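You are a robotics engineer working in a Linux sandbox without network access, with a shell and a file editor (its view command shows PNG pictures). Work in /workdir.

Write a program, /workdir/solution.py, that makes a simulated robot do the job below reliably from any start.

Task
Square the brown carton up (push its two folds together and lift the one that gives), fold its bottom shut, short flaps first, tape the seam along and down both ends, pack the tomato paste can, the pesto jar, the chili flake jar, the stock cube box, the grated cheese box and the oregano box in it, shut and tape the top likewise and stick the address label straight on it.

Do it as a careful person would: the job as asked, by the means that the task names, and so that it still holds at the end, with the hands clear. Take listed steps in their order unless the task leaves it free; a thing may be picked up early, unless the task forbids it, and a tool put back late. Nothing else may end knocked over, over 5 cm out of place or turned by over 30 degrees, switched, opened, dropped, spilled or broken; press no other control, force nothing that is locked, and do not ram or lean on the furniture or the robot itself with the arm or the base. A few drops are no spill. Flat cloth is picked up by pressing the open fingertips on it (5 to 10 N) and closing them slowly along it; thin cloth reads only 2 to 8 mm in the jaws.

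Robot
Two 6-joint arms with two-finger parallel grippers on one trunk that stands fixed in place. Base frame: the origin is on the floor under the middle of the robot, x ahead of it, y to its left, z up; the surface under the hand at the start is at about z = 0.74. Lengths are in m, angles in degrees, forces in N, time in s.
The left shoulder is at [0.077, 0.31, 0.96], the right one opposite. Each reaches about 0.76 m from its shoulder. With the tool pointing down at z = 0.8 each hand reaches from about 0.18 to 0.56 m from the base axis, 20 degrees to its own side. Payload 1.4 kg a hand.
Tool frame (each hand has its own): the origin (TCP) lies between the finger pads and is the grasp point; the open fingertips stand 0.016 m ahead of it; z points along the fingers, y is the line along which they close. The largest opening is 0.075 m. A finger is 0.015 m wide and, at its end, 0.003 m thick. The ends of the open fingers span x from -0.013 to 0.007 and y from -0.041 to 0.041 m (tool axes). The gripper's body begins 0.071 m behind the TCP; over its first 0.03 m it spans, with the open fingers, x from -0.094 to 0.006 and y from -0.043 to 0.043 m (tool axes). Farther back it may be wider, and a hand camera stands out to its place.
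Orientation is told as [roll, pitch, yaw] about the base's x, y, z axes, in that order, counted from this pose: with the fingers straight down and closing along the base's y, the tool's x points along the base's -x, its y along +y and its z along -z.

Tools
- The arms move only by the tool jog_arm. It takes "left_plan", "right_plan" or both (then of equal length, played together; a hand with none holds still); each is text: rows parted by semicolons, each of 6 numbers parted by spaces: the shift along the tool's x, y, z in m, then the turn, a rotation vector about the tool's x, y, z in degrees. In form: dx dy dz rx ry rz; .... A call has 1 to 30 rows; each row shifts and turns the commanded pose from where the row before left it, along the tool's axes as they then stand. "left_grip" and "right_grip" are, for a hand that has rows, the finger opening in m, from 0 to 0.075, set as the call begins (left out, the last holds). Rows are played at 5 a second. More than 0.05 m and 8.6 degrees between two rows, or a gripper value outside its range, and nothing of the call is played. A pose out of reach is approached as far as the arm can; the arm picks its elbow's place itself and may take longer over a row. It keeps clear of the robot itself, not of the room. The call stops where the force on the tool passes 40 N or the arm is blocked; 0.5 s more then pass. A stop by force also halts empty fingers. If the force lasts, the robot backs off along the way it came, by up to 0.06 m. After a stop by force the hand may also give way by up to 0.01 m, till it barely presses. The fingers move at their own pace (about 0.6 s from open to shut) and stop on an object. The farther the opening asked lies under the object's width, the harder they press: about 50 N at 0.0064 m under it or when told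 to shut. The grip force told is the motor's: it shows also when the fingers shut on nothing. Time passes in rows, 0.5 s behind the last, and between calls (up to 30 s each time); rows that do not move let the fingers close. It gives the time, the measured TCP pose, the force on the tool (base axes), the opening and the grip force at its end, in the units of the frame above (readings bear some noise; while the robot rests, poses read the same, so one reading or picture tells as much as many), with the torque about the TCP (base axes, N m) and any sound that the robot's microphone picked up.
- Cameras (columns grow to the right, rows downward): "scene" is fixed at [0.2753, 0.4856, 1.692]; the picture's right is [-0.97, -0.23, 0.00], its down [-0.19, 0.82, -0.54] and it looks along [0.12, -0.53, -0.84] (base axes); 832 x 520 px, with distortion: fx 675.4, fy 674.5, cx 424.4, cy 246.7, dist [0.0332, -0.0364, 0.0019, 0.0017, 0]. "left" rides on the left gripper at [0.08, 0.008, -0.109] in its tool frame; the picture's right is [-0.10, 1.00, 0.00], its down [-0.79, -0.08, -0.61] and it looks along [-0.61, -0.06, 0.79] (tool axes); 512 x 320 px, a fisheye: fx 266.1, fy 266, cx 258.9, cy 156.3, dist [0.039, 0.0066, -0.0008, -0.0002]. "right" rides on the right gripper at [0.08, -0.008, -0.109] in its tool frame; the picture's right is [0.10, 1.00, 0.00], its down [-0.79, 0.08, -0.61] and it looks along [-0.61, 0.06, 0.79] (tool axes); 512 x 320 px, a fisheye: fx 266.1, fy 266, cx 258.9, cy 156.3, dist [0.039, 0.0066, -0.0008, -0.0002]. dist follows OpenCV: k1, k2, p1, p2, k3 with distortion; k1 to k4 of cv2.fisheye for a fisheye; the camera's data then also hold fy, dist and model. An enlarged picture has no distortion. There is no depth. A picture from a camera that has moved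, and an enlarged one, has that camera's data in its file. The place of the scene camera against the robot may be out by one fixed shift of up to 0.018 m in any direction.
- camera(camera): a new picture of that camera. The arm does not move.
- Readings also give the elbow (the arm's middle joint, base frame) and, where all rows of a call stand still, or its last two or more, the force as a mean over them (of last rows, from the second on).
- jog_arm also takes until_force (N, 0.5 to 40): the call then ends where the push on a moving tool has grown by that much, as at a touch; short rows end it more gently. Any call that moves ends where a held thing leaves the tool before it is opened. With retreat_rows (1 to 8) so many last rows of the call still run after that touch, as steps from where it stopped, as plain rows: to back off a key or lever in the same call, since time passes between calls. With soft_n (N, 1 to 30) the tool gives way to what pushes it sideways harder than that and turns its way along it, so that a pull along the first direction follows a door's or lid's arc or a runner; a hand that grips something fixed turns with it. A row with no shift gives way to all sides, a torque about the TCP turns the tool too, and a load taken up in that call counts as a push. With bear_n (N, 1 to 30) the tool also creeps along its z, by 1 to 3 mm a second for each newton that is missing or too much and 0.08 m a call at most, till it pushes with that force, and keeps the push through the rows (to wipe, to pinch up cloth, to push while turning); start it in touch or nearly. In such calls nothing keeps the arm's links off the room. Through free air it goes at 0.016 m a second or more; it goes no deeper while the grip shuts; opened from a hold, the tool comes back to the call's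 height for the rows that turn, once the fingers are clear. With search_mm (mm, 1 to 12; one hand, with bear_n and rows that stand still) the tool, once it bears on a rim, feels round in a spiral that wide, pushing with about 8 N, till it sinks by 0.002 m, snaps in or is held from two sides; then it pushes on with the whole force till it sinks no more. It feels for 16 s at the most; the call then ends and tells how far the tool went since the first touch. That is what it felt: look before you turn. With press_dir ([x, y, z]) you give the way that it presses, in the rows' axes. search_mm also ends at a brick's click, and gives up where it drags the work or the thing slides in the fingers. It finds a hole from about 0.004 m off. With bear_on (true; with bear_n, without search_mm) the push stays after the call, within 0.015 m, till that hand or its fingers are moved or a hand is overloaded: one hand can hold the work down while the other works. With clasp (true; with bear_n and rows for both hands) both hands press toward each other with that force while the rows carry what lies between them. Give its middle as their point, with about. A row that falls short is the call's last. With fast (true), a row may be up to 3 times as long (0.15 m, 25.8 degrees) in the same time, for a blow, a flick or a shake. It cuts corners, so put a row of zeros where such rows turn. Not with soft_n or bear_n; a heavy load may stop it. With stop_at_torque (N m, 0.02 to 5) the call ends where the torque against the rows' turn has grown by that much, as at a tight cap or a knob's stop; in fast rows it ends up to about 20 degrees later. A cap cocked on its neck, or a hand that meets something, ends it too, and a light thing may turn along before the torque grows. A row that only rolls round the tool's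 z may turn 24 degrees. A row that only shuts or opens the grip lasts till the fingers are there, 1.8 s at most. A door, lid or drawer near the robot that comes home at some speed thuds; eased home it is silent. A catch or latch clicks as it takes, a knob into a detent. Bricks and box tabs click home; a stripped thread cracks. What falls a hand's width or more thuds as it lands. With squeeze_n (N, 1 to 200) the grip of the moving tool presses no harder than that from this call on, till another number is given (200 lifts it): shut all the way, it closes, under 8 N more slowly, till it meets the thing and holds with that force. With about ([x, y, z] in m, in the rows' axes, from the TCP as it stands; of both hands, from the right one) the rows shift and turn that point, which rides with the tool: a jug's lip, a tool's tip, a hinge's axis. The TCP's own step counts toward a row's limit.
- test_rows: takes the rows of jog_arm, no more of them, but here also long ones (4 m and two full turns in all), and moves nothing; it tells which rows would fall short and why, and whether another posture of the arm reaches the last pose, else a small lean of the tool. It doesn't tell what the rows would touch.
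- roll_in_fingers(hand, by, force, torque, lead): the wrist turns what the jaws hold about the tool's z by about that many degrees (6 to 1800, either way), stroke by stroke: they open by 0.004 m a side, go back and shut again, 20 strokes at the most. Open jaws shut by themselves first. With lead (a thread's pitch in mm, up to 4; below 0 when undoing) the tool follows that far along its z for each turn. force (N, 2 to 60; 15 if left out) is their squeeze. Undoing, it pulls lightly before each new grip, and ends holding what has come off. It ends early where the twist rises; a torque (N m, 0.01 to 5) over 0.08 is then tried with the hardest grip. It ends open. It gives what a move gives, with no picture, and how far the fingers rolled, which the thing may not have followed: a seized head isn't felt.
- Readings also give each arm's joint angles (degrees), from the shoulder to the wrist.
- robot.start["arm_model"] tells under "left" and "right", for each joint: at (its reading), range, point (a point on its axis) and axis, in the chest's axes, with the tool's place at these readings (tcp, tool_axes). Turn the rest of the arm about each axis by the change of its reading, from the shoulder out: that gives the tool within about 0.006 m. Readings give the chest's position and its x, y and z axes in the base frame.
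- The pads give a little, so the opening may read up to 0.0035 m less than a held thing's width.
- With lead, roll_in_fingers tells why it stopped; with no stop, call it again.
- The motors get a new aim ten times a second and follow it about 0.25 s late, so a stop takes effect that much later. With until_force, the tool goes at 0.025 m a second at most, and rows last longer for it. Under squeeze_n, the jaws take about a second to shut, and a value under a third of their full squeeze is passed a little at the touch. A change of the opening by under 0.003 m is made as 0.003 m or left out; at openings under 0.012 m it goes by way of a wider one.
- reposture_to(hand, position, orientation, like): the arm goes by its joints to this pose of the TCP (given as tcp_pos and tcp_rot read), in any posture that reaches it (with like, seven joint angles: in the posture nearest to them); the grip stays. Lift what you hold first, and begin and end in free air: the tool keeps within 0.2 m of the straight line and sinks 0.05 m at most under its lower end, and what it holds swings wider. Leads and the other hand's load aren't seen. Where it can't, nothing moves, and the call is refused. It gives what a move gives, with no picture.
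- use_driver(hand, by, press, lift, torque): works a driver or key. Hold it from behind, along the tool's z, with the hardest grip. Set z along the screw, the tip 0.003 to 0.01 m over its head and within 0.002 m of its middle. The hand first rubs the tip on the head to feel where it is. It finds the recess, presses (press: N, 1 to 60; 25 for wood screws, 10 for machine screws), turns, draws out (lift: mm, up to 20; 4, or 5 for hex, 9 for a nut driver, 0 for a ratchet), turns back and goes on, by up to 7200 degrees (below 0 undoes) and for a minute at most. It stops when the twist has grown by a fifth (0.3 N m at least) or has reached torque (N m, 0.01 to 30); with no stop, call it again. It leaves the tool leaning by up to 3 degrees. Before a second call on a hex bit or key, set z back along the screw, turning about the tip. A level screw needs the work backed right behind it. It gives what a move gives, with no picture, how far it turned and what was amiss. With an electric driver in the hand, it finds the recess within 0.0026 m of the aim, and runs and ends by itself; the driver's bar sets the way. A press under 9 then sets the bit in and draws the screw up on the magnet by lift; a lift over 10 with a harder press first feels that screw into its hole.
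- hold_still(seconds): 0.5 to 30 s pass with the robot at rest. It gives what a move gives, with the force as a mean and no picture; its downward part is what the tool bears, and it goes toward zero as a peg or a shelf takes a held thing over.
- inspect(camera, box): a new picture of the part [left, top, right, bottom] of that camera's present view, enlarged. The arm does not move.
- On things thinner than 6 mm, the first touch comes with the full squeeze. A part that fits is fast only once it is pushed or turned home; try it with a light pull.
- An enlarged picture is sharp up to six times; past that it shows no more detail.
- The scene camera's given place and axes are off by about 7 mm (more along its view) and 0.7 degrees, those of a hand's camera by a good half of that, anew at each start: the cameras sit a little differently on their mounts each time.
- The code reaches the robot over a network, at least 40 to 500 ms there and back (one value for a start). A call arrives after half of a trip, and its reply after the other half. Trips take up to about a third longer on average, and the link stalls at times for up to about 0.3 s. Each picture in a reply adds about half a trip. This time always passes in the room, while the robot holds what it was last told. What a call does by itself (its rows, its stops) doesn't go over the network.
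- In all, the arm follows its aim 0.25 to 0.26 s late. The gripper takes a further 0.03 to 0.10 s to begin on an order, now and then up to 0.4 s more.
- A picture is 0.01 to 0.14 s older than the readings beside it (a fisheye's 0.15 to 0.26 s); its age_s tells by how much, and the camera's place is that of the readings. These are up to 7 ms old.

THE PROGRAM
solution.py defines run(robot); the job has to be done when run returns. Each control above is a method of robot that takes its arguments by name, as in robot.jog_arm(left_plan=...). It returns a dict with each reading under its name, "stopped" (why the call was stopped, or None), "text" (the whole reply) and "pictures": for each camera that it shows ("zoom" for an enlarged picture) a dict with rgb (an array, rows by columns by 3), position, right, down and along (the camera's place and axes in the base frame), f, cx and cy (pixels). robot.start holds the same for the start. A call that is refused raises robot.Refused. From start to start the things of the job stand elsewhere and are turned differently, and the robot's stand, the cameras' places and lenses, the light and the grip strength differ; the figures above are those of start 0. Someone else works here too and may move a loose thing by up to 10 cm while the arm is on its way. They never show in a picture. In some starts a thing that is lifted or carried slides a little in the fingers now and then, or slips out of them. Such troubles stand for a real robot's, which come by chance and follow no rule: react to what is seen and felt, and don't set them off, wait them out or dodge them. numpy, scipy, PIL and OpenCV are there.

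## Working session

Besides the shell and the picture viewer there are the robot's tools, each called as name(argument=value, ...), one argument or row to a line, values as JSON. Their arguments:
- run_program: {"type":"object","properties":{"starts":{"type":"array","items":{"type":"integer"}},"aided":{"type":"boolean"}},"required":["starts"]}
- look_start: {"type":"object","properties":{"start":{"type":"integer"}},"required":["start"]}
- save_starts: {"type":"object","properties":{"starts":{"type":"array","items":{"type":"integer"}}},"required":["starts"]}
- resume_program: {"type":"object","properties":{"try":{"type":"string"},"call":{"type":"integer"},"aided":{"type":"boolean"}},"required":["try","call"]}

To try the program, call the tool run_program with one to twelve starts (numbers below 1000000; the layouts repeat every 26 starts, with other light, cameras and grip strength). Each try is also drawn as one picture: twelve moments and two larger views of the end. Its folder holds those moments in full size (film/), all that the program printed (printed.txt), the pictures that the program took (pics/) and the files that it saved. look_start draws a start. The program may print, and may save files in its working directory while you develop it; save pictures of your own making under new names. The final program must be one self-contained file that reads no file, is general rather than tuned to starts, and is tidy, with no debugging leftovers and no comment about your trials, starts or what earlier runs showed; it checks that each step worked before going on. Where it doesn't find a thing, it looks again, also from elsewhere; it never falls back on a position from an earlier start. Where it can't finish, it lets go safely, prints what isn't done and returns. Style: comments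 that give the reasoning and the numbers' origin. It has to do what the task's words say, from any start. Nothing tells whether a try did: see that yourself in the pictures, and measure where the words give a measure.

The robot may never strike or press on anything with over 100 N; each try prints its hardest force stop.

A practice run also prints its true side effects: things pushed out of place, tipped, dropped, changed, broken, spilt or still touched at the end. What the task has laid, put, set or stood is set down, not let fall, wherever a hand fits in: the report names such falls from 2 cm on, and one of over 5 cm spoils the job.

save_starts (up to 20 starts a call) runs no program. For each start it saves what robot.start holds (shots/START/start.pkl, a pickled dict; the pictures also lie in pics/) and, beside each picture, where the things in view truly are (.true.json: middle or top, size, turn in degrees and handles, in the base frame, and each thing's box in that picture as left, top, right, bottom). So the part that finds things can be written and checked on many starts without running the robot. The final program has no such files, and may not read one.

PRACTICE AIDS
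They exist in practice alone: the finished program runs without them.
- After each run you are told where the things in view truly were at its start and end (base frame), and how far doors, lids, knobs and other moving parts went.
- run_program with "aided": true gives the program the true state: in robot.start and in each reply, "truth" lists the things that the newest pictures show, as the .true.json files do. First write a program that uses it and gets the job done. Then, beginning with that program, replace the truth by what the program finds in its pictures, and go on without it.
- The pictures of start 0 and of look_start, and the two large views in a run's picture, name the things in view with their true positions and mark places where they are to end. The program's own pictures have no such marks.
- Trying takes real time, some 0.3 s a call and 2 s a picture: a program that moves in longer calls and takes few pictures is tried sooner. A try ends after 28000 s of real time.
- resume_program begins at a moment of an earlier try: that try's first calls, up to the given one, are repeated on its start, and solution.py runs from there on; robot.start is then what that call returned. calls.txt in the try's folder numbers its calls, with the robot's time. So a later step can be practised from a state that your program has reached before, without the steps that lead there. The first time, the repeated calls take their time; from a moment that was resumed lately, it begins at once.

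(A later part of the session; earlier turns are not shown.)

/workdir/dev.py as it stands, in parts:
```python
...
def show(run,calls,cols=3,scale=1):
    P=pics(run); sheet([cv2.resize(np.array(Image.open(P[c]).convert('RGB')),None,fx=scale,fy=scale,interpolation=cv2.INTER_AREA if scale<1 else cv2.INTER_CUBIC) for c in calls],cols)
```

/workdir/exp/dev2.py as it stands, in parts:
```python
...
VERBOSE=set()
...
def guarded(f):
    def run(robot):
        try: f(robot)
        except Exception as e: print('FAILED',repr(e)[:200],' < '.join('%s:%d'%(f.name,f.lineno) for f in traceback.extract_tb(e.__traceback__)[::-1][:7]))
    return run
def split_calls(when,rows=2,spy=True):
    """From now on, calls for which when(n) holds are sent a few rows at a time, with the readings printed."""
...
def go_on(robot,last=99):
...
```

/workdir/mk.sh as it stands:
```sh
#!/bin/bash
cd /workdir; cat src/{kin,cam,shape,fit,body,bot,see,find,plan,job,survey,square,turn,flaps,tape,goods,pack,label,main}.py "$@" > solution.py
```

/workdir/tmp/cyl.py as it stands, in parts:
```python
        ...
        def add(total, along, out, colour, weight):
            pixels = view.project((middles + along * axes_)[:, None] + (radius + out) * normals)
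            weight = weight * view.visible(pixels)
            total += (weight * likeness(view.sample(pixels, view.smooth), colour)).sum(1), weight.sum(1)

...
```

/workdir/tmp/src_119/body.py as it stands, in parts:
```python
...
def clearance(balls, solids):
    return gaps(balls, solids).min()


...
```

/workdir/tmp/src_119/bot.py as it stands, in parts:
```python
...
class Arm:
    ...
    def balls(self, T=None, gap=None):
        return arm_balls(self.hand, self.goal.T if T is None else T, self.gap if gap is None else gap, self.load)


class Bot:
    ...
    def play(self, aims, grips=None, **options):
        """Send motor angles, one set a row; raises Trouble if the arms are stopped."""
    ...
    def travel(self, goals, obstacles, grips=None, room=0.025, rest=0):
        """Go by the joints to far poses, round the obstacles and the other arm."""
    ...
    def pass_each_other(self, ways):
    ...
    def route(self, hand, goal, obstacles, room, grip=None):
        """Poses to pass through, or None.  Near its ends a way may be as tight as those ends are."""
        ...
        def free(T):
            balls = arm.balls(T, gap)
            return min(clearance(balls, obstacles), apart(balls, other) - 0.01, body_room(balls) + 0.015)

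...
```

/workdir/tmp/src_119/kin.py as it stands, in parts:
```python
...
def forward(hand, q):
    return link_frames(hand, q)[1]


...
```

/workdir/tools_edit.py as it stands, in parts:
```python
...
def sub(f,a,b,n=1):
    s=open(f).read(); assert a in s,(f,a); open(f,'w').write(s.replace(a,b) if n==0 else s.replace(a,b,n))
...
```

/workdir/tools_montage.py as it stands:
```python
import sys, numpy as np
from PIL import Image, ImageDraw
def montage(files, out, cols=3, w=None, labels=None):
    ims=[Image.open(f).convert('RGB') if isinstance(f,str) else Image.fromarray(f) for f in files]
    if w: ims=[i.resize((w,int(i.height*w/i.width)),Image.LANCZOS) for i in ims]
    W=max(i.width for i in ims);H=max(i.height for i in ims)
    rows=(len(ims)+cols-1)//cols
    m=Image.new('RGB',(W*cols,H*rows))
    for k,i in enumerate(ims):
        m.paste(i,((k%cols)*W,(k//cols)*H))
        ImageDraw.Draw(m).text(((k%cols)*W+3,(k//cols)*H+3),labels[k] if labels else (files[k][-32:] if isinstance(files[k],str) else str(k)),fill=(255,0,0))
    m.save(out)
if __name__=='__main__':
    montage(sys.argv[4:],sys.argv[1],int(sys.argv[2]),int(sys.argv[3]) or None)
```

```bash
cd /workdir && cat > tmp/r3.py <<'E'
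from dev import *
show('119_start127',[497,498,501,504],2,1)
E
PYTHONPATH=$PYTHONPATH:/workdir python3 tmp/r3.py 2>&1 | tail -3; sed -n 488,500p runs/119_start127/calls.txt | cut -c1-100; cat exp/dev2.py | head -80
```

```text
488 1034.4 s jog_arm
489 1037.4 s jog_arm
490 1039.0 s jog_arm
491 1040.0 s jog_arm
492 1041.5 s jog_arm
493 1045.7 s jog_arm
494 1047.3 s jog_arm
495 1049.3 s jog_arm
496 1053.6 s jog_arm
497 1053.8 s camera
498 1054.2 s camera
499 1057.0 s jog_arm
500 1057.2 s camera


# ---------------- dev helpers ----------------
import pickle, builtins, time, sys, json, traceback
np.set_printoptions(precision=3,suppress=True,linewidth=200)
def print(*a,**k):
    with open('out.txt','a') as f: builtins.print(*a,file=f,**k)
def mm(v,k=1000): return ','.join('%d'%round(x*k) for x in v)
_call=Bot.call
def _logged(self,name,**k):
    r=_call(self,name,**k); self.n=getattr(self,'n',0)+1
    if not hasattr(self,'truth'): self.truth={t['name']:t for t in self.robot.start.get('truth',[])}
    if 'truth' in r: self.now={t['name']:t for t in r['truth']}; self.truth.update(self.now)
    for a in r:
        if 'reach' in a or 'short' in a: print('   !',self.n,a,r[a])
        elif ('sound' in a or 'heard' in a) and 'rip' not in str(r[a]): print('<%d %s>'%(self.n,str(r[a])[:24]),end='')
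    if r.get('stopped'): print('   STOP',self.n,r['stopped'][:70]); self.stop={a:b for a,b in r.items() if a!='pictures'}
    return r
Bot.call=_logged
def true_state(job,near):
    """True carton (aided runs) as a Carton, tilt off that rest, from the newest truth."""
    T=getattr(job.bot,'now',{}); sh=near.shear; flaps=dict(near.flaps); names=[]
    if 'brown carton back wall' in T: sh=180-T['brown carton back wall']['now']
    for n in ('left wall','right wall'):
        if 'brown carton '+n in T: sh=T['brown carton '+n]['now']
    for w in WALLS:
        names.append('brown carton'+('' if w=='front' else ' %s wall'%w))
        for e,n in ((-1,'bottom'),(1,'top')):
            names.append('brown carton %s %s flap'%(w,n))
            if names[-1] in T and 'now' in T[names[-1]]: flaps[w,e]=T[names[-1]]['now']
    if sum(n in T for n in names)<3: return None
    def res(x):
        P=carton_panels(near.T@small_pose(x*[1,1,1,100,100,100]),sh,flaps)
        return np.concatenate([p[0][:3,3]-T[n]['centre'] for n,p in zip(names,P) if n in T]+[x*1e-3])
    F=near.T@small_pose(least_squares(res,np.zeros(6)).x*[1,1,1,100,100,100])
    C=Carton((*F[:2,3],math.degrees(math.atan2(-F[0,0],F[1,0]))),near.turns,sh,flaps)
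    return C,np.linalg.norm(rotvec(F[:3,:3]@C.T[:3,:3].T))
def state(C): return 'k%d %s,%.0f sh%.0f '%(C.turns,mm(C.place[:2]),C.place[2],C.shear)+'/'.join(','.join('%.0f'%C.angle(w,e) for w in WALLS) for e in (BOTTOM,TOP))
def off(C,t):
    if not t: return ''
    d=np.abs(np.r_[(C.place-t[0].place)*(170,170,.5),(C.shear-t[0].shear)/4,[(C.angle(*f)-t[0].angle(*f))/9 for f in FLAPS],t[1]/3])
    return '| TRUE '+state(t[0])+' t%.0f'%t[1] if d.max()>1 else ''
def exerted(arm,at=None):
    at=arm.goal.at if at is None else at
    J=jacobian(arm.hand,arm.q,apply(forward(arm.hand,arm.q),at))[:3]; w=vec(.1,.1,.1,1,1,1)
    tau=STIFFNESS*np.radians(arm.aim-arm.q)
    if arm.weight: tau=tau-arm.weight[0]*jacobian(arm.hand,arm.q,apply(forward(arm.hand,arm.q),arm.weight[1]))[2]
    return np.linalg.lstsq(J.T*w[:,None],tau*w,rcond=None)[0]
VERBOSE=set()
def short(a):
    if isinstance(a,float): return '%.3g'%a
    if isinstance(a,dict): return '{'+' '.join(short(v) for v in a.values())+'}'
    if isinstance(a,(list,tuple,np.ndarray)): return '('+','.join(short(v) for v in a)+')'
    return str(a)
def keep_views(job,views,tag):
    pickle.dump(([{a:b for a,b in v.__dict__.items() if a not in('smooth','screens')} for v in views],getattr(job.bot,'now',None)),open('views_%04d_%s.pkl'%(job.bot.n,tag),'wb'))
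def trace(what,job,*a):
    if what=='glance': print('[glance %s %d d%s]'%(a[0][:5],100*a[1],mm(a[2][:2])),end=''); return
    n=job.n if what=='steer' else job.bot.n
    if what=='steer' and 'steer' in VERBOSE: print(' '.join(mm(job.arms[h].miss(k))+'F'+mm(exerted(job.arms[h]),1) for h,k in zip(*a)),end=' | ')
    if what=='note': print(n,*map(short,a))
    if what=='found':
        name,score,T=a; t=job.bot.truth.get({'label':'address label','gun board':'packing board'}.get(name,name))
        print('[%s %d%s]'%(name.split()[0],100*score,' e'+mm(T[:2,3]-t['centre'][:2]) if t else ''),end='')
    if what=='carton':
        fits,views=a; _,sh,C=max(fits,key=first); keep_views(job,views,'carton'); t=true_state(job,C)
        print(n,'LOOK%d'%(100*sh),mm([f[0] for f in fits],1),state(C),off(C,t))
    if what=='goods' and job.fall is not None: keep_views(job,a[0],'goods'); pickle.dump(a[1:],open('goods_%04d.pkl'%n,'wb')); save(job,'fall')
    if what=='over':
        views,sh,C=a; keep_views(job,views,'over'); pickle.dump((job.carton.place,job.carton.shear,job.carton.flaps),open('over_%04d.pkl'%n,'wb')); print('[over %d d%s]'%(100*sh,mm((C.place-job.carton.place)*(1,1,.001))),end='')
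    if what=='spy' and 'spy' in VERBOSE:
        t=true_state(job,job.carton); print(n,'  spy',state(t[0])+' t%.0f'%t[1] if t else '',' '.join(mm(r.miss()) for r in job.arms.values()))
class _P(pickle.Pickler):
    def persistent_id(self,o): return 'C:'+o.__name__ if isinstance(o,type) and globals().get(o.__name__) is o and o.__module__==Job.__module__ else None
class _U(pickle.Unpickler):
    def persistent_load(self,p): return globals()[p[2:]]
def save(job,name):
    r,rep=job.bot.robot,job.bot.reply; job.bot.robot=None; job.bot.reply={k:v for k,v in rep.items() if k!='pictures'}
    with open('ck_%.2f_%.4f.pkl'%(rep['t'],rep['left_tcp_pos'][0]),'wb') as f: _P(f).dump(job)
    job.bot.robot,job.bot.reply=r,rep; print('== %s: call %d t %.0f cpu %.0f'%(name,job.bot.n,rep['t'],time.process_time()))
```

View /workdir/tmp/m.png

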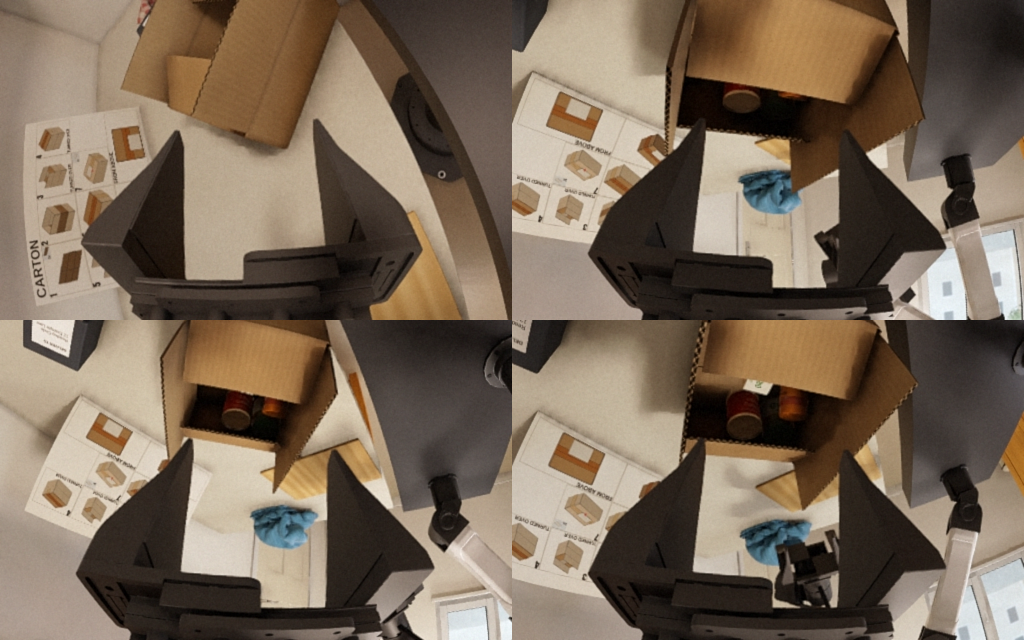

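```bash
cd /workdir && sed -n 80,120p exp/dev2.py; cat > exp/t3.py <<'E'
def run(robot):
    VERBOSE.add('spy')
    go_on(robot,16)
E
./mk.sh exp/dev2.py exp/t3.py; sed -n 95,260p src/bot.py
```

```text
    job.bot.robot,job.bot.reply=r,rep; print('== %s: call %d t %.0f cpu %.0f'%(name,job.bot.n,rep['t'],time.process_time()))
def load(robot):
    import glob
    t,x=robot.start['t'],robot.start['left_tcp_pos'][0]
    if t==0: job=Job(robot); job.stage=0
    else:
        def d(f): a=f.split('ck_')[1][:-4].split('_'); return abs(float(a[0])-t)+300*abs(float(a[1])-x)
        f=min(sorted(glob.glob('/workdir/runs/*/ck_*.*_*.pkl'))[::-1],key=d); print('resume',f[14:],'%.2f'%d(f))
        job=_U(open(f,'rb')).load(); job.bot.robot=robot; job.bot.n0=job.bot.n; job.bot.__dict__.setdefault('rips',0); job.__dict__.setdefault('doubted',{}); job.__dict__.setdefault('setbacks',[]); job.__dict__.setdefault('taken',None); job.__dict__.setdefault('fall',None); job.packed={n:(F if isinstance(F,tuple) else (F,half_of(n))) for n,F in job.packed.items()}
    JOB[0]=job
    return job
def guarded(f):
    def run(robot):
        try: f(robot)
        except Exception as e: print('FAILED',repr(e)[:200],' < '.join('%s:%d'%(f.name,f.lineno) for f in traceback.extract_tb(e.__traceback__)[::-1][:7]))
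    return run
def split_calls(when,rows=2,spy=True):
    """From now on, calls for which when(n) holds are sent a few rows at a time, with the readings printed."""
    play=Bot.play
    def parts(self,aims,grips=None,**o):
        if not when(self): return play(self,aims,grips,**o)
        for i in range(0,max(map(len,aims.values())),rows):
            play(self,{h:q[i:i+rows] for h,q in aims.items()},grips,**o)
            s=' '.join('%s %s F%s R%s'%(h[0],mm(apply(self.arms[h].tool(),self.arms[h].goal.at)),mm(exerted(self.arms[h]),1),mm(self.reply[h+'_wrist_force'],1)) for h in aims)
            t=spy and true_state(JOB[0],JOB[0].carton)
            print('   ',i,s,state(t[0])[:22]+' t%.0f'%t[1] if t else '')
    Bot.play=parts
JOB=[None]
def go_on(robot,last=99):
    job=load(robot); S=stages(job)
    while job.stage<=min(last,len(S)-1):
        name,done,attempt=S[job.stage]; was=job.bot.__dict__.get('n')
        CHANCE.bit_generator.state=np.random.default_rng(0).bit_generator.state
        if not accomplish(job,done,attempt): print('GAVE UP',name); return job
        job.stage+=1
        if job.bot.n!=was: save(job,'%d %s'%(job.stage-1,name))
    job.park(*HANDS); print('END'); return job
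_play0=Bot.play
def _play1(self,aims,grips=None,**o):
    was={h:self.arms[h].aim for h in aims}
    try: return _play0(self,aims,grips,**o)

    def miss(self, key=None):
        """Where the tool's point is, counted from where the key wants it."""
        key = key or self.goal
        return apply(self.tool(), key.at) - apply(key.T, key.at)

    def holds(self, width):
        """Whether the fingers stand on something that wide; the pads give by up to 3.5 mm."""
        return -0.005 < self.gap - width < 0.003

    def balls(self, T=None, gap=None):
        return arm_balls(self.hand, self.goal.T if T is None else T, self.gap if gap is None else gap, self.load)


class Bot:
    """Both arms: moves given as true poses, and pictures with their true cameras."""

    def __init__(self, robot):
        self.robot, self.reply = robot, robot.start
        self.arms = {h: Arm(h, robot.start) for h in HANDS}
        self.rips = 0                           # how often tape has been heard to come off the roll
        self.gains = {camera: white_balance(View(picture)) for camera, picture in robot.start['pictures'].items()}

    def call(self, name, **arguments):
        reply = getattr(self.robot, name)(**arguments)
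        self.rips += 'rip' in str(reply.get('heard'))
        if 'left_tcp_pos' in reply:
            self.reply = reply
            for hand, arm in self.arms.items():
                arm.q, arm.gap = inverse(hand, read_pose(reply, hand)), reply[hand + '_finger_gap']
        return reply

    def picture(self, camera):
        view = View(self.call('camera', camera=camera)['pictures'][camera], self.gains[camera])
        view.hand = camera if camera in HANDS else None
        if view.hand:
            view.q = self.arms[camera].bent()
            view.T = self.arms[camera].camera()
        view.hide(np.vstack([arm.balls(arm.tool()) for arm in self.arms.values()]))
        return view

    def play(self, aims, grips=None, **options):
        """Send motor angles, one set a row; raises Trouble if the arms are stopped."""
        for hand, grip in (grips or {}).items():
            self.arms[hand].grip = grip
            options[hand + '_grip'] = grip
        for first in range(0, max(map(len, aims.values())), 30):
            for hand, rows in aims.items():
                poses = [forward(hand, q) for q in [self.arms[hand].aim] + rows[first:first + 30]]
                steps = [inv(a) @ b for a, b in zip(poses, poses[1:])]
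                options[hand + '_plan'] = ';'.join('%.6f %.6f %.6f %.4f %.4f %.4f' % (*D[:3, 3], *rotvec(D[:3, :3]))
                                                   for D in steps)
            reply = self.call('jog_arm', **options)
            stopped = reply['stopped'] or next((name for name in reply if 'out of reach' in name), None)
            for hand, rows in aims.items():
                self.arms[hand].aim = rows[first:first + 30][-1]
            if stopped:
                self.regain(*aims)
                raise Trouble(stopped)

    def regain(self, *hands):
        """After a stop the robot's command is no longer known; set it anew to where the arm stands."""
        for hand in hands:
            arm, reading = self.arms[hand], self.reply
            arm.aim = arm.q
            try:
                self.call('reposture_to', hand=hand, position=reading[hand + '_tcp_pos'],
                          orientation=reading[hand + '_tcp_rot'], like=reading[hand + '_joint angles'])
            except self.robot.Refused:
                pass
            arm.goal = Key(arm.tool())

    def follow(self, aims, grips=None, step=0.045, turn=8.0, rest=0, **options):
        """Go through motor angles by the joints, in as many rows as step (m) and turn (degrees) ask."""
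        count = max(map(len, aims.values()))
        ways = {h: [self.arms[h].aim] + q + [q[-1]] * (count - len(q)) for h, q in aims.items()}
        rows = {h: [] for h in ways}
        for i in range(count):
            n = 1
            while True:
                parts = {h: np.linspace(w[i], w[i + 1], n + 1) for h, w in ways.items()}
                worst = max(stride(forward(h, a), forward(h, b), step, turn)
                            for h, p in parts.items() for a, b in zip(p, p[1:]))
                if worst <= 1:
                    break
                n = max(n + 1, int(n * worst))
            for h in rows:
                rows[h] += list(parts[h][1:])
        self.play({h: r + r[-1:] * rest for h, r in rows.items()}, grips, **options)

    def move(self, paths, grips=None, step=0.02, turn=6.0, rest=0, **options):
        """Go straight from key to key, both hands in step."""
        count = max(map(len, paths.values()))
        keys = {h: [self.arms[h].goal] + [k if isinstance(k, Key) else Key(k) for k in p + p[-1:] * (count - len(p))]
                for h, p in paths.items()}
        aims = {h: [] for h in keys}
        for i in range(count):
            n = math.ceil(max(max(stride(k[i].T, k[i + 1].T, step, turn),
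                                  np.linalg.norm(k[i + 1].force - k[i].force) / 4, 1) for k in keys.values()) - 1e-6)
            for h, k in keys.items():
                for j in range(n):
                    key = k[i].towards(k[i + 1], (j + 1) / n)
                    if self.arms[h].margin(key) < 0.2:
                        raise Trouble('the %s hand cannot reach %s' % (h, np.round(key.T[:3, 3], 2)))
                    aims[h].append(self.arms[h].command(key))
        for h, k in keys.items():
            self.arms[h].goal = k[-1]
        self.follow(aims, grips, rest=rest, **options)

    def steer(self, paths, gain=0.8, limit=0.025, step=0.02):
        """Go key by key, and aim each beyond its place by what the ones before were missed.

        A newton more than reckoned bends a wrist by up to 5 mm at the fingertip; this takes it out again.
        """
        trims = {h: np.zeros(3) for h in paths}
        for keys in zip(*paths.values()):
            self.move({h: [self.arms[h].trimmed(k, trims[h])] for h, k in zip(paths, keys)}, step=step)
            for hand, key in zip(paths, keys):
                miss = self.arms[hand].miss(key)
                if np.linalg.norm(miss) > 0.032:
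                    raise Trouble('the %s hand is held up at %s' % (hand, np.round(apply(key.T, key.at), 2)))
                trim = trims[hand] - gain * miss
                trim -= key.firm * (key.firm @ trim)
                trims[hand] = trim * min(1.0, limit / (np.linalg.norm(trim) + 1e-9))
            trace('steer', self, paths, keys)  #D

    def travel(self, goals, obstacles, grips=None, room=0.025, rest=0):
        """Go by the joints to far poses, round the obstacles and the other arm."""
        shutting = {h: grip for h, grip in (grips or {}).items() if grip < self.arms[h].gap - 0.02}
        if shutting:
            self.play({h: [self.arms[h].aim] * 2 for h in shutting}, shutting)
        ways = {h: self.route(h, T, obstacles, room, (grips or {}).get(h)) for h, T in goals.items()}
        if len(goals) == 2 and not (all(ways.values()) and self.pass_each_other(ways)):
            for hand in sorted(goals, key=lambda h: ways[h] is None):
                self.travel({hand: goals[hand]}, obstacles, grips and {h: grips[h] for h in grips if h == hand}, room, rest)
            return
        for hand, way in ways.items():
            if way is None and room > 0.015:
                return self.travel(goals, obstacles, grips, 0.012, rest)
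            if way is None:
                raise Trouble('no free way for the %s hand to %s' % (hand, np.round(goals[hand][:3, 3], 2)))
        for hand, T in goals.items():
            self.arms[hand].goal = Key(T)
        self.follow({h: [self.arms[h].command(Key(T)) for T in w[1:]] for h, w in ways.items()}, grips, rest=rest)

    def pass_each_other(self, ways):
        count = max(map(len, ways.values()))
        padded = {h: w + w[-1:] * (count - len(w)) for h, w in ways.items()}
        for i in range(count - 1):
            legs = [[self.arms[h].balls(forward(h, q)) for q in np.linspace(inverse(h, w[i]), inverse(h, w[i + 1]), 12)]
                    for h, w in padded.items()]
            if min(apart(a, b) for a, b in zip(*legs)) < 0.02:
                return False
        return True

    def route(self, hand, goal, obstacles, room, grip=None):
        """Poses to pass through, or None.  Near its ends a way may be as tight as those ends are."""
        arm, other = self.arms[hand], self.arms[OTHER[hand]].balls()
        start, gap = arm.goal.T, max(arm.gap, grip or 0)
        if arm.margin(goal) < 0.5:
            return None

        def free(T):
            balls = arm.balls(T, gap)
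            return min(clearance(balls, obstacles), apart(balls, other) - 0.01, body_room(balls) + 0.015)
```

resume_program(
  try="119_start127",
  call=487,
  aided=true,
)

```text
start 127: the program ran to its end; ended at 1151 s after 62 calls; force stops 0; side effects: none; picture: runs/120_start127/film.png
truly, at the start (base frame, m): brown carton middle [0.411, 0.076, 0.742], turned -108.0 degrees; tomato paste can middle [0.462, 0.297, 0.78], turned 91.0 degrees; brown carton inside top [0.369, 0.09, 0.828], turned -108.0 degrees; pesto jar middle [0.364, 0.286, 0.782], turned 96.0 degrees; chili flake jar middle [0.267, 0.276, 0.784], turned 101.0 degrees; stock cube box middle [0.451, 0.396, 0.764], turned 95.0 degrees; grated cheese box middle [0.354, 0.386, 0.778], turned 100.0 degrees; oregano box middle [0.256, 0.375, 0.774], turned 94.0 degrees; address label middle [0.5, -0.342, 0.815], turned -70.0 degrees; brown carton back bottom flap middle [0.27, -0.056, 0.752], turned to 0.0 degrees (shut 90.0, open 0.0); brown carton right bottom flap middle [0.262, -0.091, 0.745], turned to -0.0 degrees (shut 90.0, open 0.0); brown carton back wall middle [0.359, -0.085, 0.752], turned to 178.0 degrees (shut 90.0, open 0.0); brown carton front bottom flap middle [0.322, 0.105, 0.742], turned to 0.0 degrees (shut 90.0, open 0.0); brown carton left bottom flap middle [0.337, 0.137, 0.749], turned to 0.0 degrees (shut 90.0, open 0.0); brown carton back top flap middle [0.448, -0.114, 0.752], turned to 0.0 degrees (shut 90.0, open 0.0); brown carton left wall middle [0.422, 0.11, 0.749], turned to 2.0 degrees (shut 90.0, open 0.0)
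truly, at the end (base frame, m): brown carton middle [0.509, -0.035, 0.792], turned -68.0 degrees; stock cube box middle [0.471, -0.112, 0.762], turned -70.0 degrees; grated cheese box middle [0.429, -0.132, 0.776], turned -76.0 degrees; address label middle [0.5, -0.342, 0.815], turned -70.0 degrees; red tape gun middle [0.338, -0.483, 0.778], turned 90.0 degrees; packing board middle [0.338, -0.48, 0.744], turned -90.0 degrees; goods board middle [0.359, 0.336, 0.744], turned 96.0 degrees; label feeder middle [0.525, -0.333, 0.777], turned -70.0 degrees; brown carton right top flap middle [0.458, -0.142, 0.84], turned to 88.5 degrees (shut 90.0, open 0.0); brown carton back top flap middle [0.381, -0.09, 0.869], turned to 52.6 degrees (shut 90.0, open 0.0); brown carton right wall middle [0.474, -0.182, 0.792], turned to 88.6 degrees (shut 90.0, open 0.0); brown carton back wall middle [0.349, -0.103, 0.792], turned to 91.4 degrees (shut 90.0, open 0.0); red napkin middle [0.569, -0.559, 0.758], its own corners [[0.564, -0.644, 0.741], [0.482, -0.525, 0.741], [0.512, -0.513, 0.741], [0.668, -0.526, 0.741]], 29% lying open; blue t-shirt middle [0.598, 0.554, 0.784], its own corners (two of the hem, then the upper outer ends) [[0.709, 0.558, 0.743], [0.595, 0.555, 0.741], [0.698, 0.625, 0.741], [0.673, 0.495, 0.741]], the middle of its top edge [0.475, 0.586, 0.743], 12% lying open
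truly, parts that move: brown carton back bottom flap turns from 90 (shut) to 0 (open) degrees: 0 at the start, 0 to 90.3 on the way, 90 at the end; brown carton right bottom flap turns from 90 (shut) to 0 (open) degrees: -0 at the start, -0 to 144.4 on the way, 89.7 at the end; brown carton back wall turns from 90 (shut) to 0 (open) degrees: 178 at the start, 45 to 178 on the way, 91.4 at the end; brown carton front bottom flap turns from 90 (shut) to 0 (open) degrees: 0 at the start, 0 to 90.3 on the way, 90 at the end; brown carton left bottom flap turns from 90 (shut) to 0 (open) degrees: 0 at the start, -1.5 to 146.6 on the way, 89.7 at the end; brown carton back top flap turns from 90 (shut) to 0 (open) degrees: 0 at the start, -0.6 to 90.3 on the way, 52.6 at the end; brown carton left wall turns from 90 (shut) to 0 (open) degrees: 2 at the start, 2 to 135 on the way, 88.6 at the end; brown carton left top flap turns from 90 (shut) to 0 (open) degrees: 0 at the start, -0.1 to 106.6 on the way, 88.5 at the end
```

```bash
cd /workdir && head -14 runs/120_start127/out.txt | cut -c1-200;  sed -n 105,145p runs/119_start124/out.txt | cut -c1-190
```

```text
resume 119_start127/ck_1026.60_0.2167.pkl 0.60
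487 close_top (0.273,0.0609,-0.124) -2.4
487 slide (0.431,-0.06,24) 0.846
491 felt {-0.00175 0.00035}
493   spy k3 399,-39,16 sh89 90,90,90,90/-0,64,1,66 t1 4,2,-5 -8,0,0
494   spy k3 430,-64,20 sh89 90,90,90,90/-0,63,1,66 t2 4,2,-3 -10,-2,-1
498 LOOK93 128,130 k3 398,-75,1 sh89 90,90,90,90/-0,64,-1,66 
498 close_top (0.398,-0.0748,0.635) -0.0608
498 slide (0.431,-0.06,24) 0.849
502 felt {-0.00181 -0.000179}
504   spy k3 420,-67,16 sh88 90,90,90,90/-0,62,-1,64 t0 3,2,-2 -11,0,-1
505   spy k3 427,-66,20 sh88 90,90,90,90/-0,62,-1,64 t0 3,2,-2 -11,-2,-1
509 LOOK94 147,146 k3 431,-66,22 sh89 90,90,90,90/-0,63,-1,65 
509 close_top (0.431,-0.0657,21.7) 0.938
534 slide (0.442,-0.09,24) 0.827
538 felt {-9.94e-05 -0.00162}
545 LOOK89 114,124 k3 432,-90,15 sh90 90,90,90,90/-1,65,-0,65 
545 close_top (0.432,-0.0894,15) 0.693
584 LOOK54 6,12 k3 355,-157,9 sh90 90,90,90,90/13,65,-0,64 
587 LOOK56 21,42 k3 358,-158,8 sh90 90,90,90,90/20,69,-2,65 
590 LOOK57 62,-2 k3 358,-157,8 sh90 90,90,90,90/56,87,41,88 
590 close_top (0.358,-0.157,8.47) 0.833
   STOP 597 stopped in row 1 (right hand): the force on the tool passed its limit 
     r 1 rows; aims 11,3,146,12,54,92 12,7,146,9,55,93 read 12,5,0,144,9,53,92 tcp 315,-111,875 F -1,-2,10 from 11,3,146,12,54,92
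Backing off: stopped in row 1 (right hand): the force on the tool passed its limit at 47 N (the readings are from after the stop); the commanded pose is now the measured one
610 LOOK68 82,82 k3 359,-159,9 sh90 90,90,90,90/54,88,50,89 
613 LOOK66 118,126 k3 360,-160,9 sh90 90,90,90,90/50,88,51,89 
617 LOOK67 192,198 k3 358,-159,9 sh90 90,90,90,90/50,88,51,89 
== 16 fold the long top flaps: call 617 t 1227 cpu 97
[tape 71]621 tape (0.359,-0.159,8.6) -2.59
621 slide (0.502,-0.15,6) 0.9
625 felt {0.00179 -0.00279}
632 LOOK73 68,50 k3 491,-143,-2 sh91 90,90,90,90/50,86,49,86 
632 tape (0.491,-0.143,-1.6) 0.9
[glance 72 73 d3,-5][glance gun 0 d0,0][glance gun 0 d0,0]<663 snap>[glance gun 0 d0,0][glance gun -1 d0,0]<703 snap>714 LOOK67 44,34 k3 486,-140,1 sh91 90,90,90,90/90,90,90,90 
717 LOOK70 100,77 k3 485,-140,1 sh91 90,90,90,90/90,90,90,90 
723 tape end 3 (-0.0196,-0.00203,-0.00803)
730 tape end 3 (-0.0157,0.028,-0.0129)
[tape 71]735 tape (0.485,-0.14,1.2) 0.95
[glance 75 22 d-3,-5]Backing off: the tape gun is no longer where it was
749 LOOK63 26,26 k3 484,-140,1 sh91 90,90,90,90/90,90,90,90 
752 LOOK62 56,58 k3 486,-140,1 sh90 90,90,90,90/90,90,90,90 
756 LOOK64 96,94 k3 485,-140,1 sh90 90,90,90,90/90,90,90,90 
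762 tape end 3 (-0.0197,-0.0184,-0.0154)
769 tape end 3 (-0.0129,0.00441,-0.00724)
[tape 70]774 tape (0.485,-0.14,1) 0.1
774 slide (0.502,-0.12,6) 0.95
778 felt {-0.000445 -0.00211}
785 LOOK65 30,29 k3 494,-123,2 sh91 90,90,90,90/90,90,90,90 
788 LOOK69 82,80 k3 496,-123,2 sh90 90,90,90,90/90,90,90,90 
788 tape (0.496,-0.123,2.05) 0.1
788 slide (0.502,-0.12,6) 0.95
792 felt {0.00102 -0.0031}
799 LOOK70 46,48 k3 496,-119,3 sh89 90,90,90,90/90,90,90,90 
802 LOOK65 71,73 k3 497,-121,2 sh89 90,90,90,90/90,90,90,90 
```

```bash
cd /workdir && cat > exp/t3.py <<'E'
def run(robot):
    VERBOSE.add('spy')
    def when(b):
        if b.n>520: raise KeyError
        return b.n>=494
    split_calls(when,2)
    go_on(robot,16)
run=guarded(run)
E
./mk.sh exp/dev2.py exp/t3.py; sed -n 260,300p src/bot.py
```

```text
        ends = [(T[:3, 3], free(T)) for T in (start, goal)]

        def is_open(q):
            T = forward(hand, q)
            return free(T) >= min([room] + [c - 0.002 + 0.1 * np.linalg.norm(T[:3, 3] - p) for p, c in ends])

        def grow(tree, target):
            """Lead the way that ends nearest to the target on towards it; tells whether it got there."""
            way = min(tree, key=lambda w: np.linalg.norm((w[-1] - target) / JOINT_STEP))
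            leg = joint_leg(way[-1], target)[1:]
            reached = list(itertools.takewhile(is_open, leg))
            if reached and arm.margin(forward(hand, reached[-1])) > 1:
                tree.append(way + reached[-1:])
                return len(reached) == len(leg)

        def shortest(way):
            skips = (i for i in range(len(way) - 1, 1, -1) if all(map(is_open, joint_leg(way[0], way[i]))))
            return way[:1] + shortest(way[next(skips, 1):]) if len(way) > 2 else way

        # Two trees of ways grow from the ends till they can be joined: at first each climbs to where there is
        # most room, then they branch by chance, mostly near their ends or an easy posture.
        trees = [[inverse(hand, start)]], [[inverse(hand, goal)]]
        if all(map(is_open, joint_leg(trees[0][0][0], trees[1][0][0]))):
            return [start, goal]
        climbed = [start, goal]
        for attempt in range(900):
            side = attempt % 2
            near, far = trees[side], trees[1 - side]
            if attempt < 16:
                climbed[side] = way_up(arm, climbed[side], gap, arm.load, obstacles, 0.015)[-1]
                target = inverse(hand, climbed[side])
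            else:
                around = near[CHANCE.integers(len(near))][-1] if CHANCE.random() < 0.7 else inverse(hand, parked(hand))
                target = np.clip(around + CHANCE.normal(size=6) * JOINT_STEP * CHANCE.choice((2, 6)), Q_LOW + 6, Q_HIGH - 6)
            grow(near, target)
            if grow(far, near[-1][-1]):
                way = shortest((near[-1] + far[-1][-2::-1])[::1 - 2 * side])
                return [start] + [forward(hand, q) for q in way[1:-1]] + [goal]
        return None
```

resume_program(
  try="119_start127",
  call=487,
  aided=true,
)

```text
start 127: the program ran to its end; ended at 1081 s after 35 calls; force stops 0; side effects: none; picture: runs/121_start127/film.png
truly, at the start (base frame, m): brown carton middle [0.411, 0.076, 0.742], turned -108.0 degrees; tomato paste can middle [0.462, 0.297, 0.78], turned 91.0 degrees; brown carton inside top [0.369, 0.09, 0.828], turned -108.0 degrees; pesto jar middle [0.364, 0.286, 0.782], turned 96.0 degrees; chili flake jar middle [0.267, 0.276, 0.784], turned 101.0 degrees; stock cube box middle [0.451, 0.396, 0.764], turned 95.0 degrees; grated cheese box middle [0.354, 0.386, 0.778], turned 100.0 degrees; oregano box middle [0.256, 0.375, 0.774], turned 94.0 degrees; address label middle [0.5, -0.342, 0.815], turned -70.0 degrees; brown carton back bottom flap middle [0.27, -0.056, 0.752], turned to 0.0 degrees (shut 90.0, open 0.0); brown carton right bottom flap middle [0.262, -0.091, 0.745], turned to -0.0 degrees (shut 90.0, open 0.0); brown carton back wall middle [0.359, -0.085, 0.752], turned to 178.0 degrees (shut 90.0, open 0.0); brown carton front bottom flap middle [0.322, 0.105, 0.742], turned to 0.0 degrees (shut 90.0, open 0.0); brown carton left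 bottom flap middle [0.337, 0.137, 0.749], turned to 0.0 degrees (shut 90.0, open 0.0); brown carton back top flap middle [0.448, -0.114, 0.752], turned to 0.0 degrees (shut 90.0, open 0.0); brown carton left wall middle [0.422, 0.11, 0.749], turned to 2.0 degrees (shut 90.0, open 0.0)
truly, at the end (base frame, m): brown carton middle [0.403, -0.152, 0.793], turned -137.0 degrees; tomato paste can middle [0.406, -0.028, 0.778], turned 117.0 degrees; pesto jar middle [0.37, 0.015, 0.78], turned -56.0 degrees; chili flake jar middle [0.343, -0.044, 0.778], turned -96.0 degrees; oregano box middle [0.356, -0.098, 0.769], turned -141.0 degrees; address label middle [0.5, -0.342, 0.815], turned -70.0 degrees; brown carton right top flap middle [0.281, -0.146, 0.858], turned to 64.4 degrees (shut 90.0, open 0.0); brown carton front top flap middle [0.404, -0.153, 0.886], turned to -1.3 degrees (shut 90.0, open 0.0); brown carton back top flap middle [0.282, -0.028, 0.886], turned to 1.0 degrees (shut 90.0, open 0.0); brown carton left top flap middle [0.404, -0.033, 0.859], turned to 62.4 degrees (shut 90.0, open 0.0); brown carton right wall middle [0.253, -0.173, 0.793], turned to 88.5 degrees (shut 90.0, open 0.0); brown carton left wall middle [0.431, -0.007, 0.792], turned to 88.5 degrees (shut 90.0, open 0.0); brown carton back wall middle [0.282, -0.028, 0.792], turned to 91.5 degrees (shut 90.0, open 0.0); brown carton right bottom flap middle [0.284, -0.143, 0.746], turned to 89.7 degrees (shut 90.0, open 0.0); brown carton front bottom flap middle [0.374, -0.12, 0.742], turned to 89.9 degrees (shut 90.0, open 0.0); goods board middle [0.359, 0.336, 0.744], turned 96.0 degrees
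truly, parts that move: brown carton back bottom flap turns from 90 (shut) to 0 (open) degrees: 0 at the start, 0 to 0 on the way, 0 at the end; brown carton right bottom flap turns from 90 (shut) to 0 (open) degrees: -0 at the start, -0 to 89.7 on the way, 89.7 at the end; brown carton back wall turns from 90 (shut) to 0 (open) degrees: 178 at the start, 91.4 to 178 on the way, 91.5 at the end; brown carton front bottom flap turns from 90 (shut) to 0 (open) degrees: 0 at the start, 0 to 89.9 on the way, 89.9 at the end; brown carton left bottom flap turns from 90 (shut) to 0 (open) degrees: 0 at the start, 0 to 89.7 on the way, 89.7 at the end; brown carton back top flap turns from 90 (shut) to 0 (open) degrees: 0 at the start, 0 to 1 on the way, 1 at the end; brown carton left wall turns from 90 (shut) to 0 (open) degrees: 2 at the start, 2 to 88.6 on the way, 88.5 at the end; brown carton left top flap turns from 90 (shut) to 0 (open) degrees: 63.5 at the start, 62.4 to 63.5 on the way, 62.4 at the end
```

```bash
cd /workdir && head -30 runs/121_start127/out.txt | cut -c1-200
```

```text
resume 119_start127/ck_1026.60_0.2167.pkl 0.60
487 close_top (0.273,0.0609,-0.124) -2.4
487 slide (0.431,-0.06,24) 0.846
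491 felt {-0.00135 -0.000326}
493   spy k3 398,-39,16 sh89 90,90,90,90/1,64,1,66 t1 3,2,-4 -8,0,1
494   spy k3 429,-64,19 sh89 90,90,90,90/-0,64,1,66 t2 4,3,-3 -10,-1,-1
    0 l 385,53,789 F0,-3,4 R1,5,-2 r 474,-175,791 F-2,7,0 R-2,-5,0 k3 430,-64,20 sh89 90, t0
    2 l 382,53,790 F-1,4,4 R0,0,0 r 479,-175,792 F0,1,0 R3,0,0 k3 430,-64,21 sh89 90, t0
    4 l 373,65,791 F-1,8,6 R3,-2,-3 r 487,-186,795 F0,1,-2 R-4,0,1 k3 430,-64,21 sh89 90, t0
    0 l 358,89,780 F1,1,12 R-4,8,-6 r 479,-193,851 F-3,7,3 R0,-9,-1 k3 421,-54,17 sh89 90, t12
    2 l 363,95,793 F1,-6,8 R-2,8,-8 r 428,-183,914 F-2,9,0 R6,-10,2 k3 396,-49,2 sh88 90,9 t26
    4 l 378,88,817 F-3,0,11 R6,6,-9 r 360,-173,961 F0,7,2 R1,-6,1 k3 379,-54,-21 sh88 90 t53
    6 l 380,72,853 F-1,1,4 R3,0,-2 r 307,-164,997 F1,3,1 R2,-2,1 k3 342,-69,-36 sh88 90 t44
<502 thud>    8 l 357,92,891 F-1,5,3 R3,-1,-1 r 284,-162,998 F1,3,-5 R-1,0,0 k3 342,-90,-47 sh88 90 t0
    10 l 307,131,945 F-1,7,4 R1,0,0 r 283,-161,967 F1,2,-5 R2,0,2 k3 342,-90,-47 sh88 90 t0
    12 l 281,141,975 F-3,24,11 R-2,0,-1 r 281,-162,953 F1,3,-6 R2,0,1 k3 342,-90,-47 sh88 90 t0
    14 l 281,142,975 F-3,23,10 R1,0,0 r 281,-162,952 F1,2,-6 R0,0,0 k3 342,-90,-47 sh88 90 t0
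507 LOOK24 -61,-91 k3 360,-57,44 sh91 90,90,90,90/2,68,6,66 | TRUE k3 342,-90,-47 sh88 90,90,90,90/-1,62,1,64 t0
    0 l 244,138,1037 F0,-1,-1 R1,2,0 r 241,-163,1019 F1,1,-4 R1,-1,-2 k3 342,-90,-47 sh88 90 t0
    2 l 212,139,1063 F1,-3,-2 R0,0,-1 r 217,-176,1051 F1,1,-3 R0,-2,-3 k3 342,-90,-47 sh88 90 t0
    4 l 212,139,1064 F1,-4,-3 R-1,0,-1 r 217,-176,1050 F1,1,-3 R2,0,1 k3 342,-90,-47 sh88 90 t0
512 LOOK19 -162,-184 k3 358,-116,45 sh92 90,90,90,90/-12,64,2,66 | TRUE k3 342,-90,-47 sh88 90,90,90,90/-1,62,1,64 t0
    0 l 269,134,1053 F-1,1,1 R-2,0,-1 r 243,-166,1036 F0,0,1 R0,0,1 k3 342,-90,-47 sh88 90 t0
    2 l 326,132,1019 F0,10,5 R-2,-1,-1 r 274,-157,1020 F0,1,-2 R-2,-1,-3 k3 342,-90,-47 sh88 90 t0
    4 l 377,136,957 F0,12,5 R-4,-1,1 r 306,-156,1000 F0,1,-3 R1,0,0 k3 342,-90,-47 sh88 90 t0
    6 l 377,137,957 F0,11,4 R-2,-1,0 r 306,-156,999 F0,1,-2 R1,0,0 k3 342,-90,-47 sh88 90 t0
518 LOOK27 -192,-230 k3 382,-98,38 sh85 90,90,90,90/2,66,-1,64 | TRUE k3 342,-90,-47 sh88 90,90,90,90/-1,62,1,64 t0
Backing off: the carton does not stand in any way that was foreseen
    0 l 377,137,957 F0,11,4 R-2,-1,0 k3 342,-90,-47 sh88 90 t0
    2 l 377,137,957 F0,11,4 R-1,-1,0 k3 342,-90,-47 sh88 90 t0
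```

```bash
cd /workdir && cat > tmp/e1.py <<'E'
from tools_edit import *
sub('src/bot.py','''        shutting = {h: grip for h, grip in (grips or {}).items() if grip < self.arms[h].gap - 0.02}
        if shutting:
            self.play({h: [self.arms[h].aim] * 2 for h in shutting}, shutting)
        ways = {h: self.route(h, T, obstacles, room, (grips or {}).get(h)) for h, T in goals.items()}
        if len(goals) == 2 and not (all(ways.values()) and self.pass_each_other(ways)):
            for hand in sorted(goals, key=lambda h: ways[h] is None):
                self.travel({hand: goals[hand]}, obstacles, grips and {h: grips[h] for h in grips if h == hand}, room, rest)
            return
''','''        def lacks_room(arm, grip):
            return clearance(arm.balls(gap=grip), obstacles) < min(0.015, clearance(arm.balls(), obstacles) - 0.002)

        # Fingers shut before they set out.  They open on the way, or at its end if there is no room where it begins.
        grips = grips or {}
        shutting = {h: grip for h, grip in grips.items() if grip < self.arms[h].gap - 0.02}
        late = {h: grip for h, grip in grips.items() if lacks_room(self.arms[h], grip)}
        if shutting:
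            self.play({h: [self.arms[h].aim] * 2 for h in shutting}, shutting)
        if late:
            self.travel(goals, obstacles, {h: grips[h] for h in grips if h not in late}, room)
            return self.play({h: [self.arms[h].aim] * 3 for h in late}, late)
        ways = {h: self.route(h, T, obstacles, room, grips.get(h)) for h, T in goals.items()}
        if len(goals) == 2 and not (all(ways.values()) and self.pass_each_other(ways)):
            for hand in sorted(goals, key=lambda h: ways[h] is None):
                self.travel({hand: goals[hand]}, obstacles, {h: grips[h] for h in grips if h == hand}, room, rest)
            return
''')
sub('src/bot.py','''        def is_open(q):
            T = forward(hand, q)
            return free(T) >= min([room] + [c - 0.002 + 0.1 * np.linalg.norm(T[:3, 3] - p) for p, c in ends])
''','''        def needed(away, there):
            # Where an end lies within an obstacle, the way has to come out quickly, or it could go through thin ones.
            return min(max(there, 0) + 0.1 * away, there + (0.5 if room > 0.015 else 0.15) * away) - 0.002

        def is_open(q):
            T = forward(hand, q)
            return free(T) >= min([room] + [needed(np.linalg.norm(T[:3, 3] - p), there) for p, there in ends])
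''')
E
python3 tmp/e1.py 2>&1 || PYTHONPATH=$PYTHONPATH:/workdir python3 tmp/e1.py; cat src/flaps.py; sed -n 545,584p runs/119_start124/calls.txt | awk '{printf "%s:%s ", $1, $2}'
```

```text
SET = 0.6                           # share of a fold that a crease keeps
CREASE = 1.6                        # N m that a metre of crease takes to fold
HEEL = vec(-0.095, 0, -0.042)       # the fingers' rear corner, tool frame


def flap_pushes(carton, wall, end, angles, aside=NO_SHIFT, reach=0.066):
    """The touches that fold a flap through these angles, `reach` from its crease and `aside` from its middle."""
    moments = CREASE * (LENGTH if wall in LONG else WIDTH) * np.interp(angles - angles[0], (0, 10, 50), (0, 0.65, 1))
    touches = []
    for angle, moment in zip(angles, moments):
        state = carton.folded([wall], end, angle)
        F = state.flap(wall, end)[0]
        push = end * F[:3, 1]
        touches.append(Touch(apply(F, (0, -end * BOARD / 2, reach - FLAP / 2)) + aside, push, moment / reach * push,
                             state.panels, rot(F[:3, 0], -angle * end)))
    return touches


def flap_keys(job, hand, touches, obstacles=()):
    return fingertip_keys(job.arms[hand], touches, job.around() + list(obstacles), (0, 0.3, 0.6), slant=(-20, 90), near=0.025)


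def before(keys, touches, i=0):
    return eased(keys[i], -0.016 * touches[i].push)


def let_rise(keys, touches, i):
    """Back along a push as far as its moment i, and away from the flap."""
    return [eased(key) for key in keys[i:][::-1]] + [before(keys, touches, i)]


def fold(job, carton, walls, end, angle):
    """Fold two opposite flaps in to that angle and let them take a set.

    The carton slides, tips and shears at a fraction of the force that a flap needs, so both hands
    push at once, each on the middle of its flap.  They go as for a square carton, and so draw it square.
    """
    walls, square = sorted(walls, key=lambda wall: -carton.flap(wall, end)[0][1, 3]), carton.sheared(90.0)
    starts = [carton.angle(wall, end) for wall in walls]
    advance = (angle - min(starts)) * np.linspace(0, 1, 14) ** 1.25
    one, other = (carton.panels[3 * WALLS.index(wall)][0][:3, 3] for wall in walls)
    fence = pose(carton.middle + 0.22 * Z, axes(Z, x=one - other)), vec(0.001, 0.1, 0.15)       # keeps the hands apart
    keys, touches, back = {}, {}, {}
    for hand, wall, start in zip(HANDS, walls, starts):
        angles = np.minimum(start + advance, angle)
        touches[hand] = flap_pushes(square, wall, end, angles)
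        touches[hand][0].boxes = square.panels + carton.panels
        keys[hand], merit = flap_keys(job, hand, touches[hand], [fence])
        yield merit
        back[hand] = let_rise(keys[hand], touches[hand], np.argmax(angles > SET * angle - 12))
    yield

    def push():
        job.travel({h: before(keys[h], touches[h]).T for h in HANDS}, {h: 0.0 for h in HANDS})
        job.bot.steer(keys)
        trace('spy', job)  #D
        job.bot.wait(9)
        job.bot.move(back)
        yield

    job.expect(push(), square.folded(walls, end, SET * angle), carton)


def close_top(job, carton):
    """Fold the long top flaps over the short ones, which spring up too far for them to pass.

    The right hand holds both short flaps down, one under its fingertips and one under their heel, till
    the left has the far flap part way over them; then it folds the near flap against the left's hold.
    """
    bot, right = job.bot, job.arms[RIGHT]
    near, far = sorted(LONG, key=lambda wall: carton.flap(wall, TOP)[0][0, 3])
    flat = carton.folded(SHORT, TOP, 92)

    def hold(aside, lean, height, force=0.0):
        R = rot(Z, carton.place[2] + 90) @ rot(X, lean) @ rot(Y, -39) @ np.diag([1.0, -1.0, -1.0])
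        point = carton.middle + (HEIGHT / 2 - BOARD / 2 + height) * Z + aside * carton.across
        return key_at(point, R, (vec(-0.005, 0, 0.016) + HEEL) / 2, -force * Z)

    sweep = [carton.folded([wall], TOP, angle).flap(wall, TOP) for wall, angle in ((far, 0), (far, 15), (far, 30), (far, 42), (near, -8))]
    merit, *stance = max((min(min(right.margin(hold(*stance, h, 12)) / 12, clearance(right.balls(hold(*stance, h).T, 0), sweep) / 0.015)
                              for h in (-0.012, 0.05)), *stance)
                         for stance in itertools.product(np.arange(-0.04, 0, 0.005), range(-24, 1, 4)))
    yield merit
    holder = functools.partial(hold, *stance)
    far_pushes = flap_pushes(flat, far, TOP, vec(0, 4, 10, 17, 25, 33, 42, 52, 62, 72, 82, 90), 0.015 * carton.along)
    for touch in far_pushes[:7]:
        touch.avoid = np.vstack([right.balls(holder(h).T, 0) for h in (-0.012, 0.04)])
    far_pushes[-1].boxes = far_pushes[-1].boxes + [flat.folded([near], TOP, a).flap(near, TOP) for a in (30, 50, 70)]
    far_pushes[-1].force = -12 * Z
    far_keys, merit = flap_keys(job, LEFT, far_pushes)
    yield merit
    near_pushes = flap_pushes(flat.folded([far], TOP, 90), near, TOP, 90 * np.linspace(0, 1, 10) ** 1.25, -0.015 * carton.along)
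    for touch in near_pushes:
        touch.avoid = job.arms[LEFT].balls(far_keys[-1].T, 0)
    near_keys, merit = flap_keys(job, RIGHT, near_pushes)
    yield merit
    yield

    def push():
        job.travel({RIGHT: holder(0.11).T, LEFT: before(far_keys, far_pushes).T}, {h: 0.0 for h in HANDS})
        bot.move({RIGHT: [holder(0.05)]})
        bot.steer({RIGHT: [holder(*moment) for moment in ((0.045, 0), (0.03, 3), (0.015, 5.5), (0, 7), (-0.009, 8), (-0.009, 8))]})
        bot.steer({LEFT: far_keys[:7]})
        trace('spy', job)  #D
        job.carton = flat.folded([far], TOP, 42)
        bot.move({RIGHT: [holder(0.0, 5), holder(0.02), holder(0.11)]})
        job.travel({RIGHT: before(near_keys, near_pushes).T})
        bot.steer({LEFT: far_keys[6:]})
        bot.steer({RIGHT: near_keys})
        trace('spy', job)  #D
        bot.wait(8)
        bot.move({LEFT: let_rise(far_keys, far_pushes, 6), RIGHT: let_rise(near_keys, near_pushes, 5)})
        yield

    job.expect(push(), flat.folded(LONG, TOP, SET * 90), carton)
545:1090.9 546:1096.9 547:1103.4 548:1104.7 549:1105.6 550:1106.6 551:1107.5 552:1108.4 553:1109.3 554:1110.2 555:1111.1 556:1112.0 557:1112.9 558:1113.8 559:1114.7 560:1115.6 561:1116.5 562:1118.8 563:1123.2 564:1124.1 565:1125.1 566:1126.0 567:1126.9 568:1128.0 569:1129.1 570:1130.0 571:1130.9 572:1131.8 573:1132.7 574:1133.6 575:1134.5 576:1135.4 577:1136.3 578:1137.3 579:1138.2 580:1146.8 581:1149.5 582:1154.7 583:1154.9 584:1155.1 
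```

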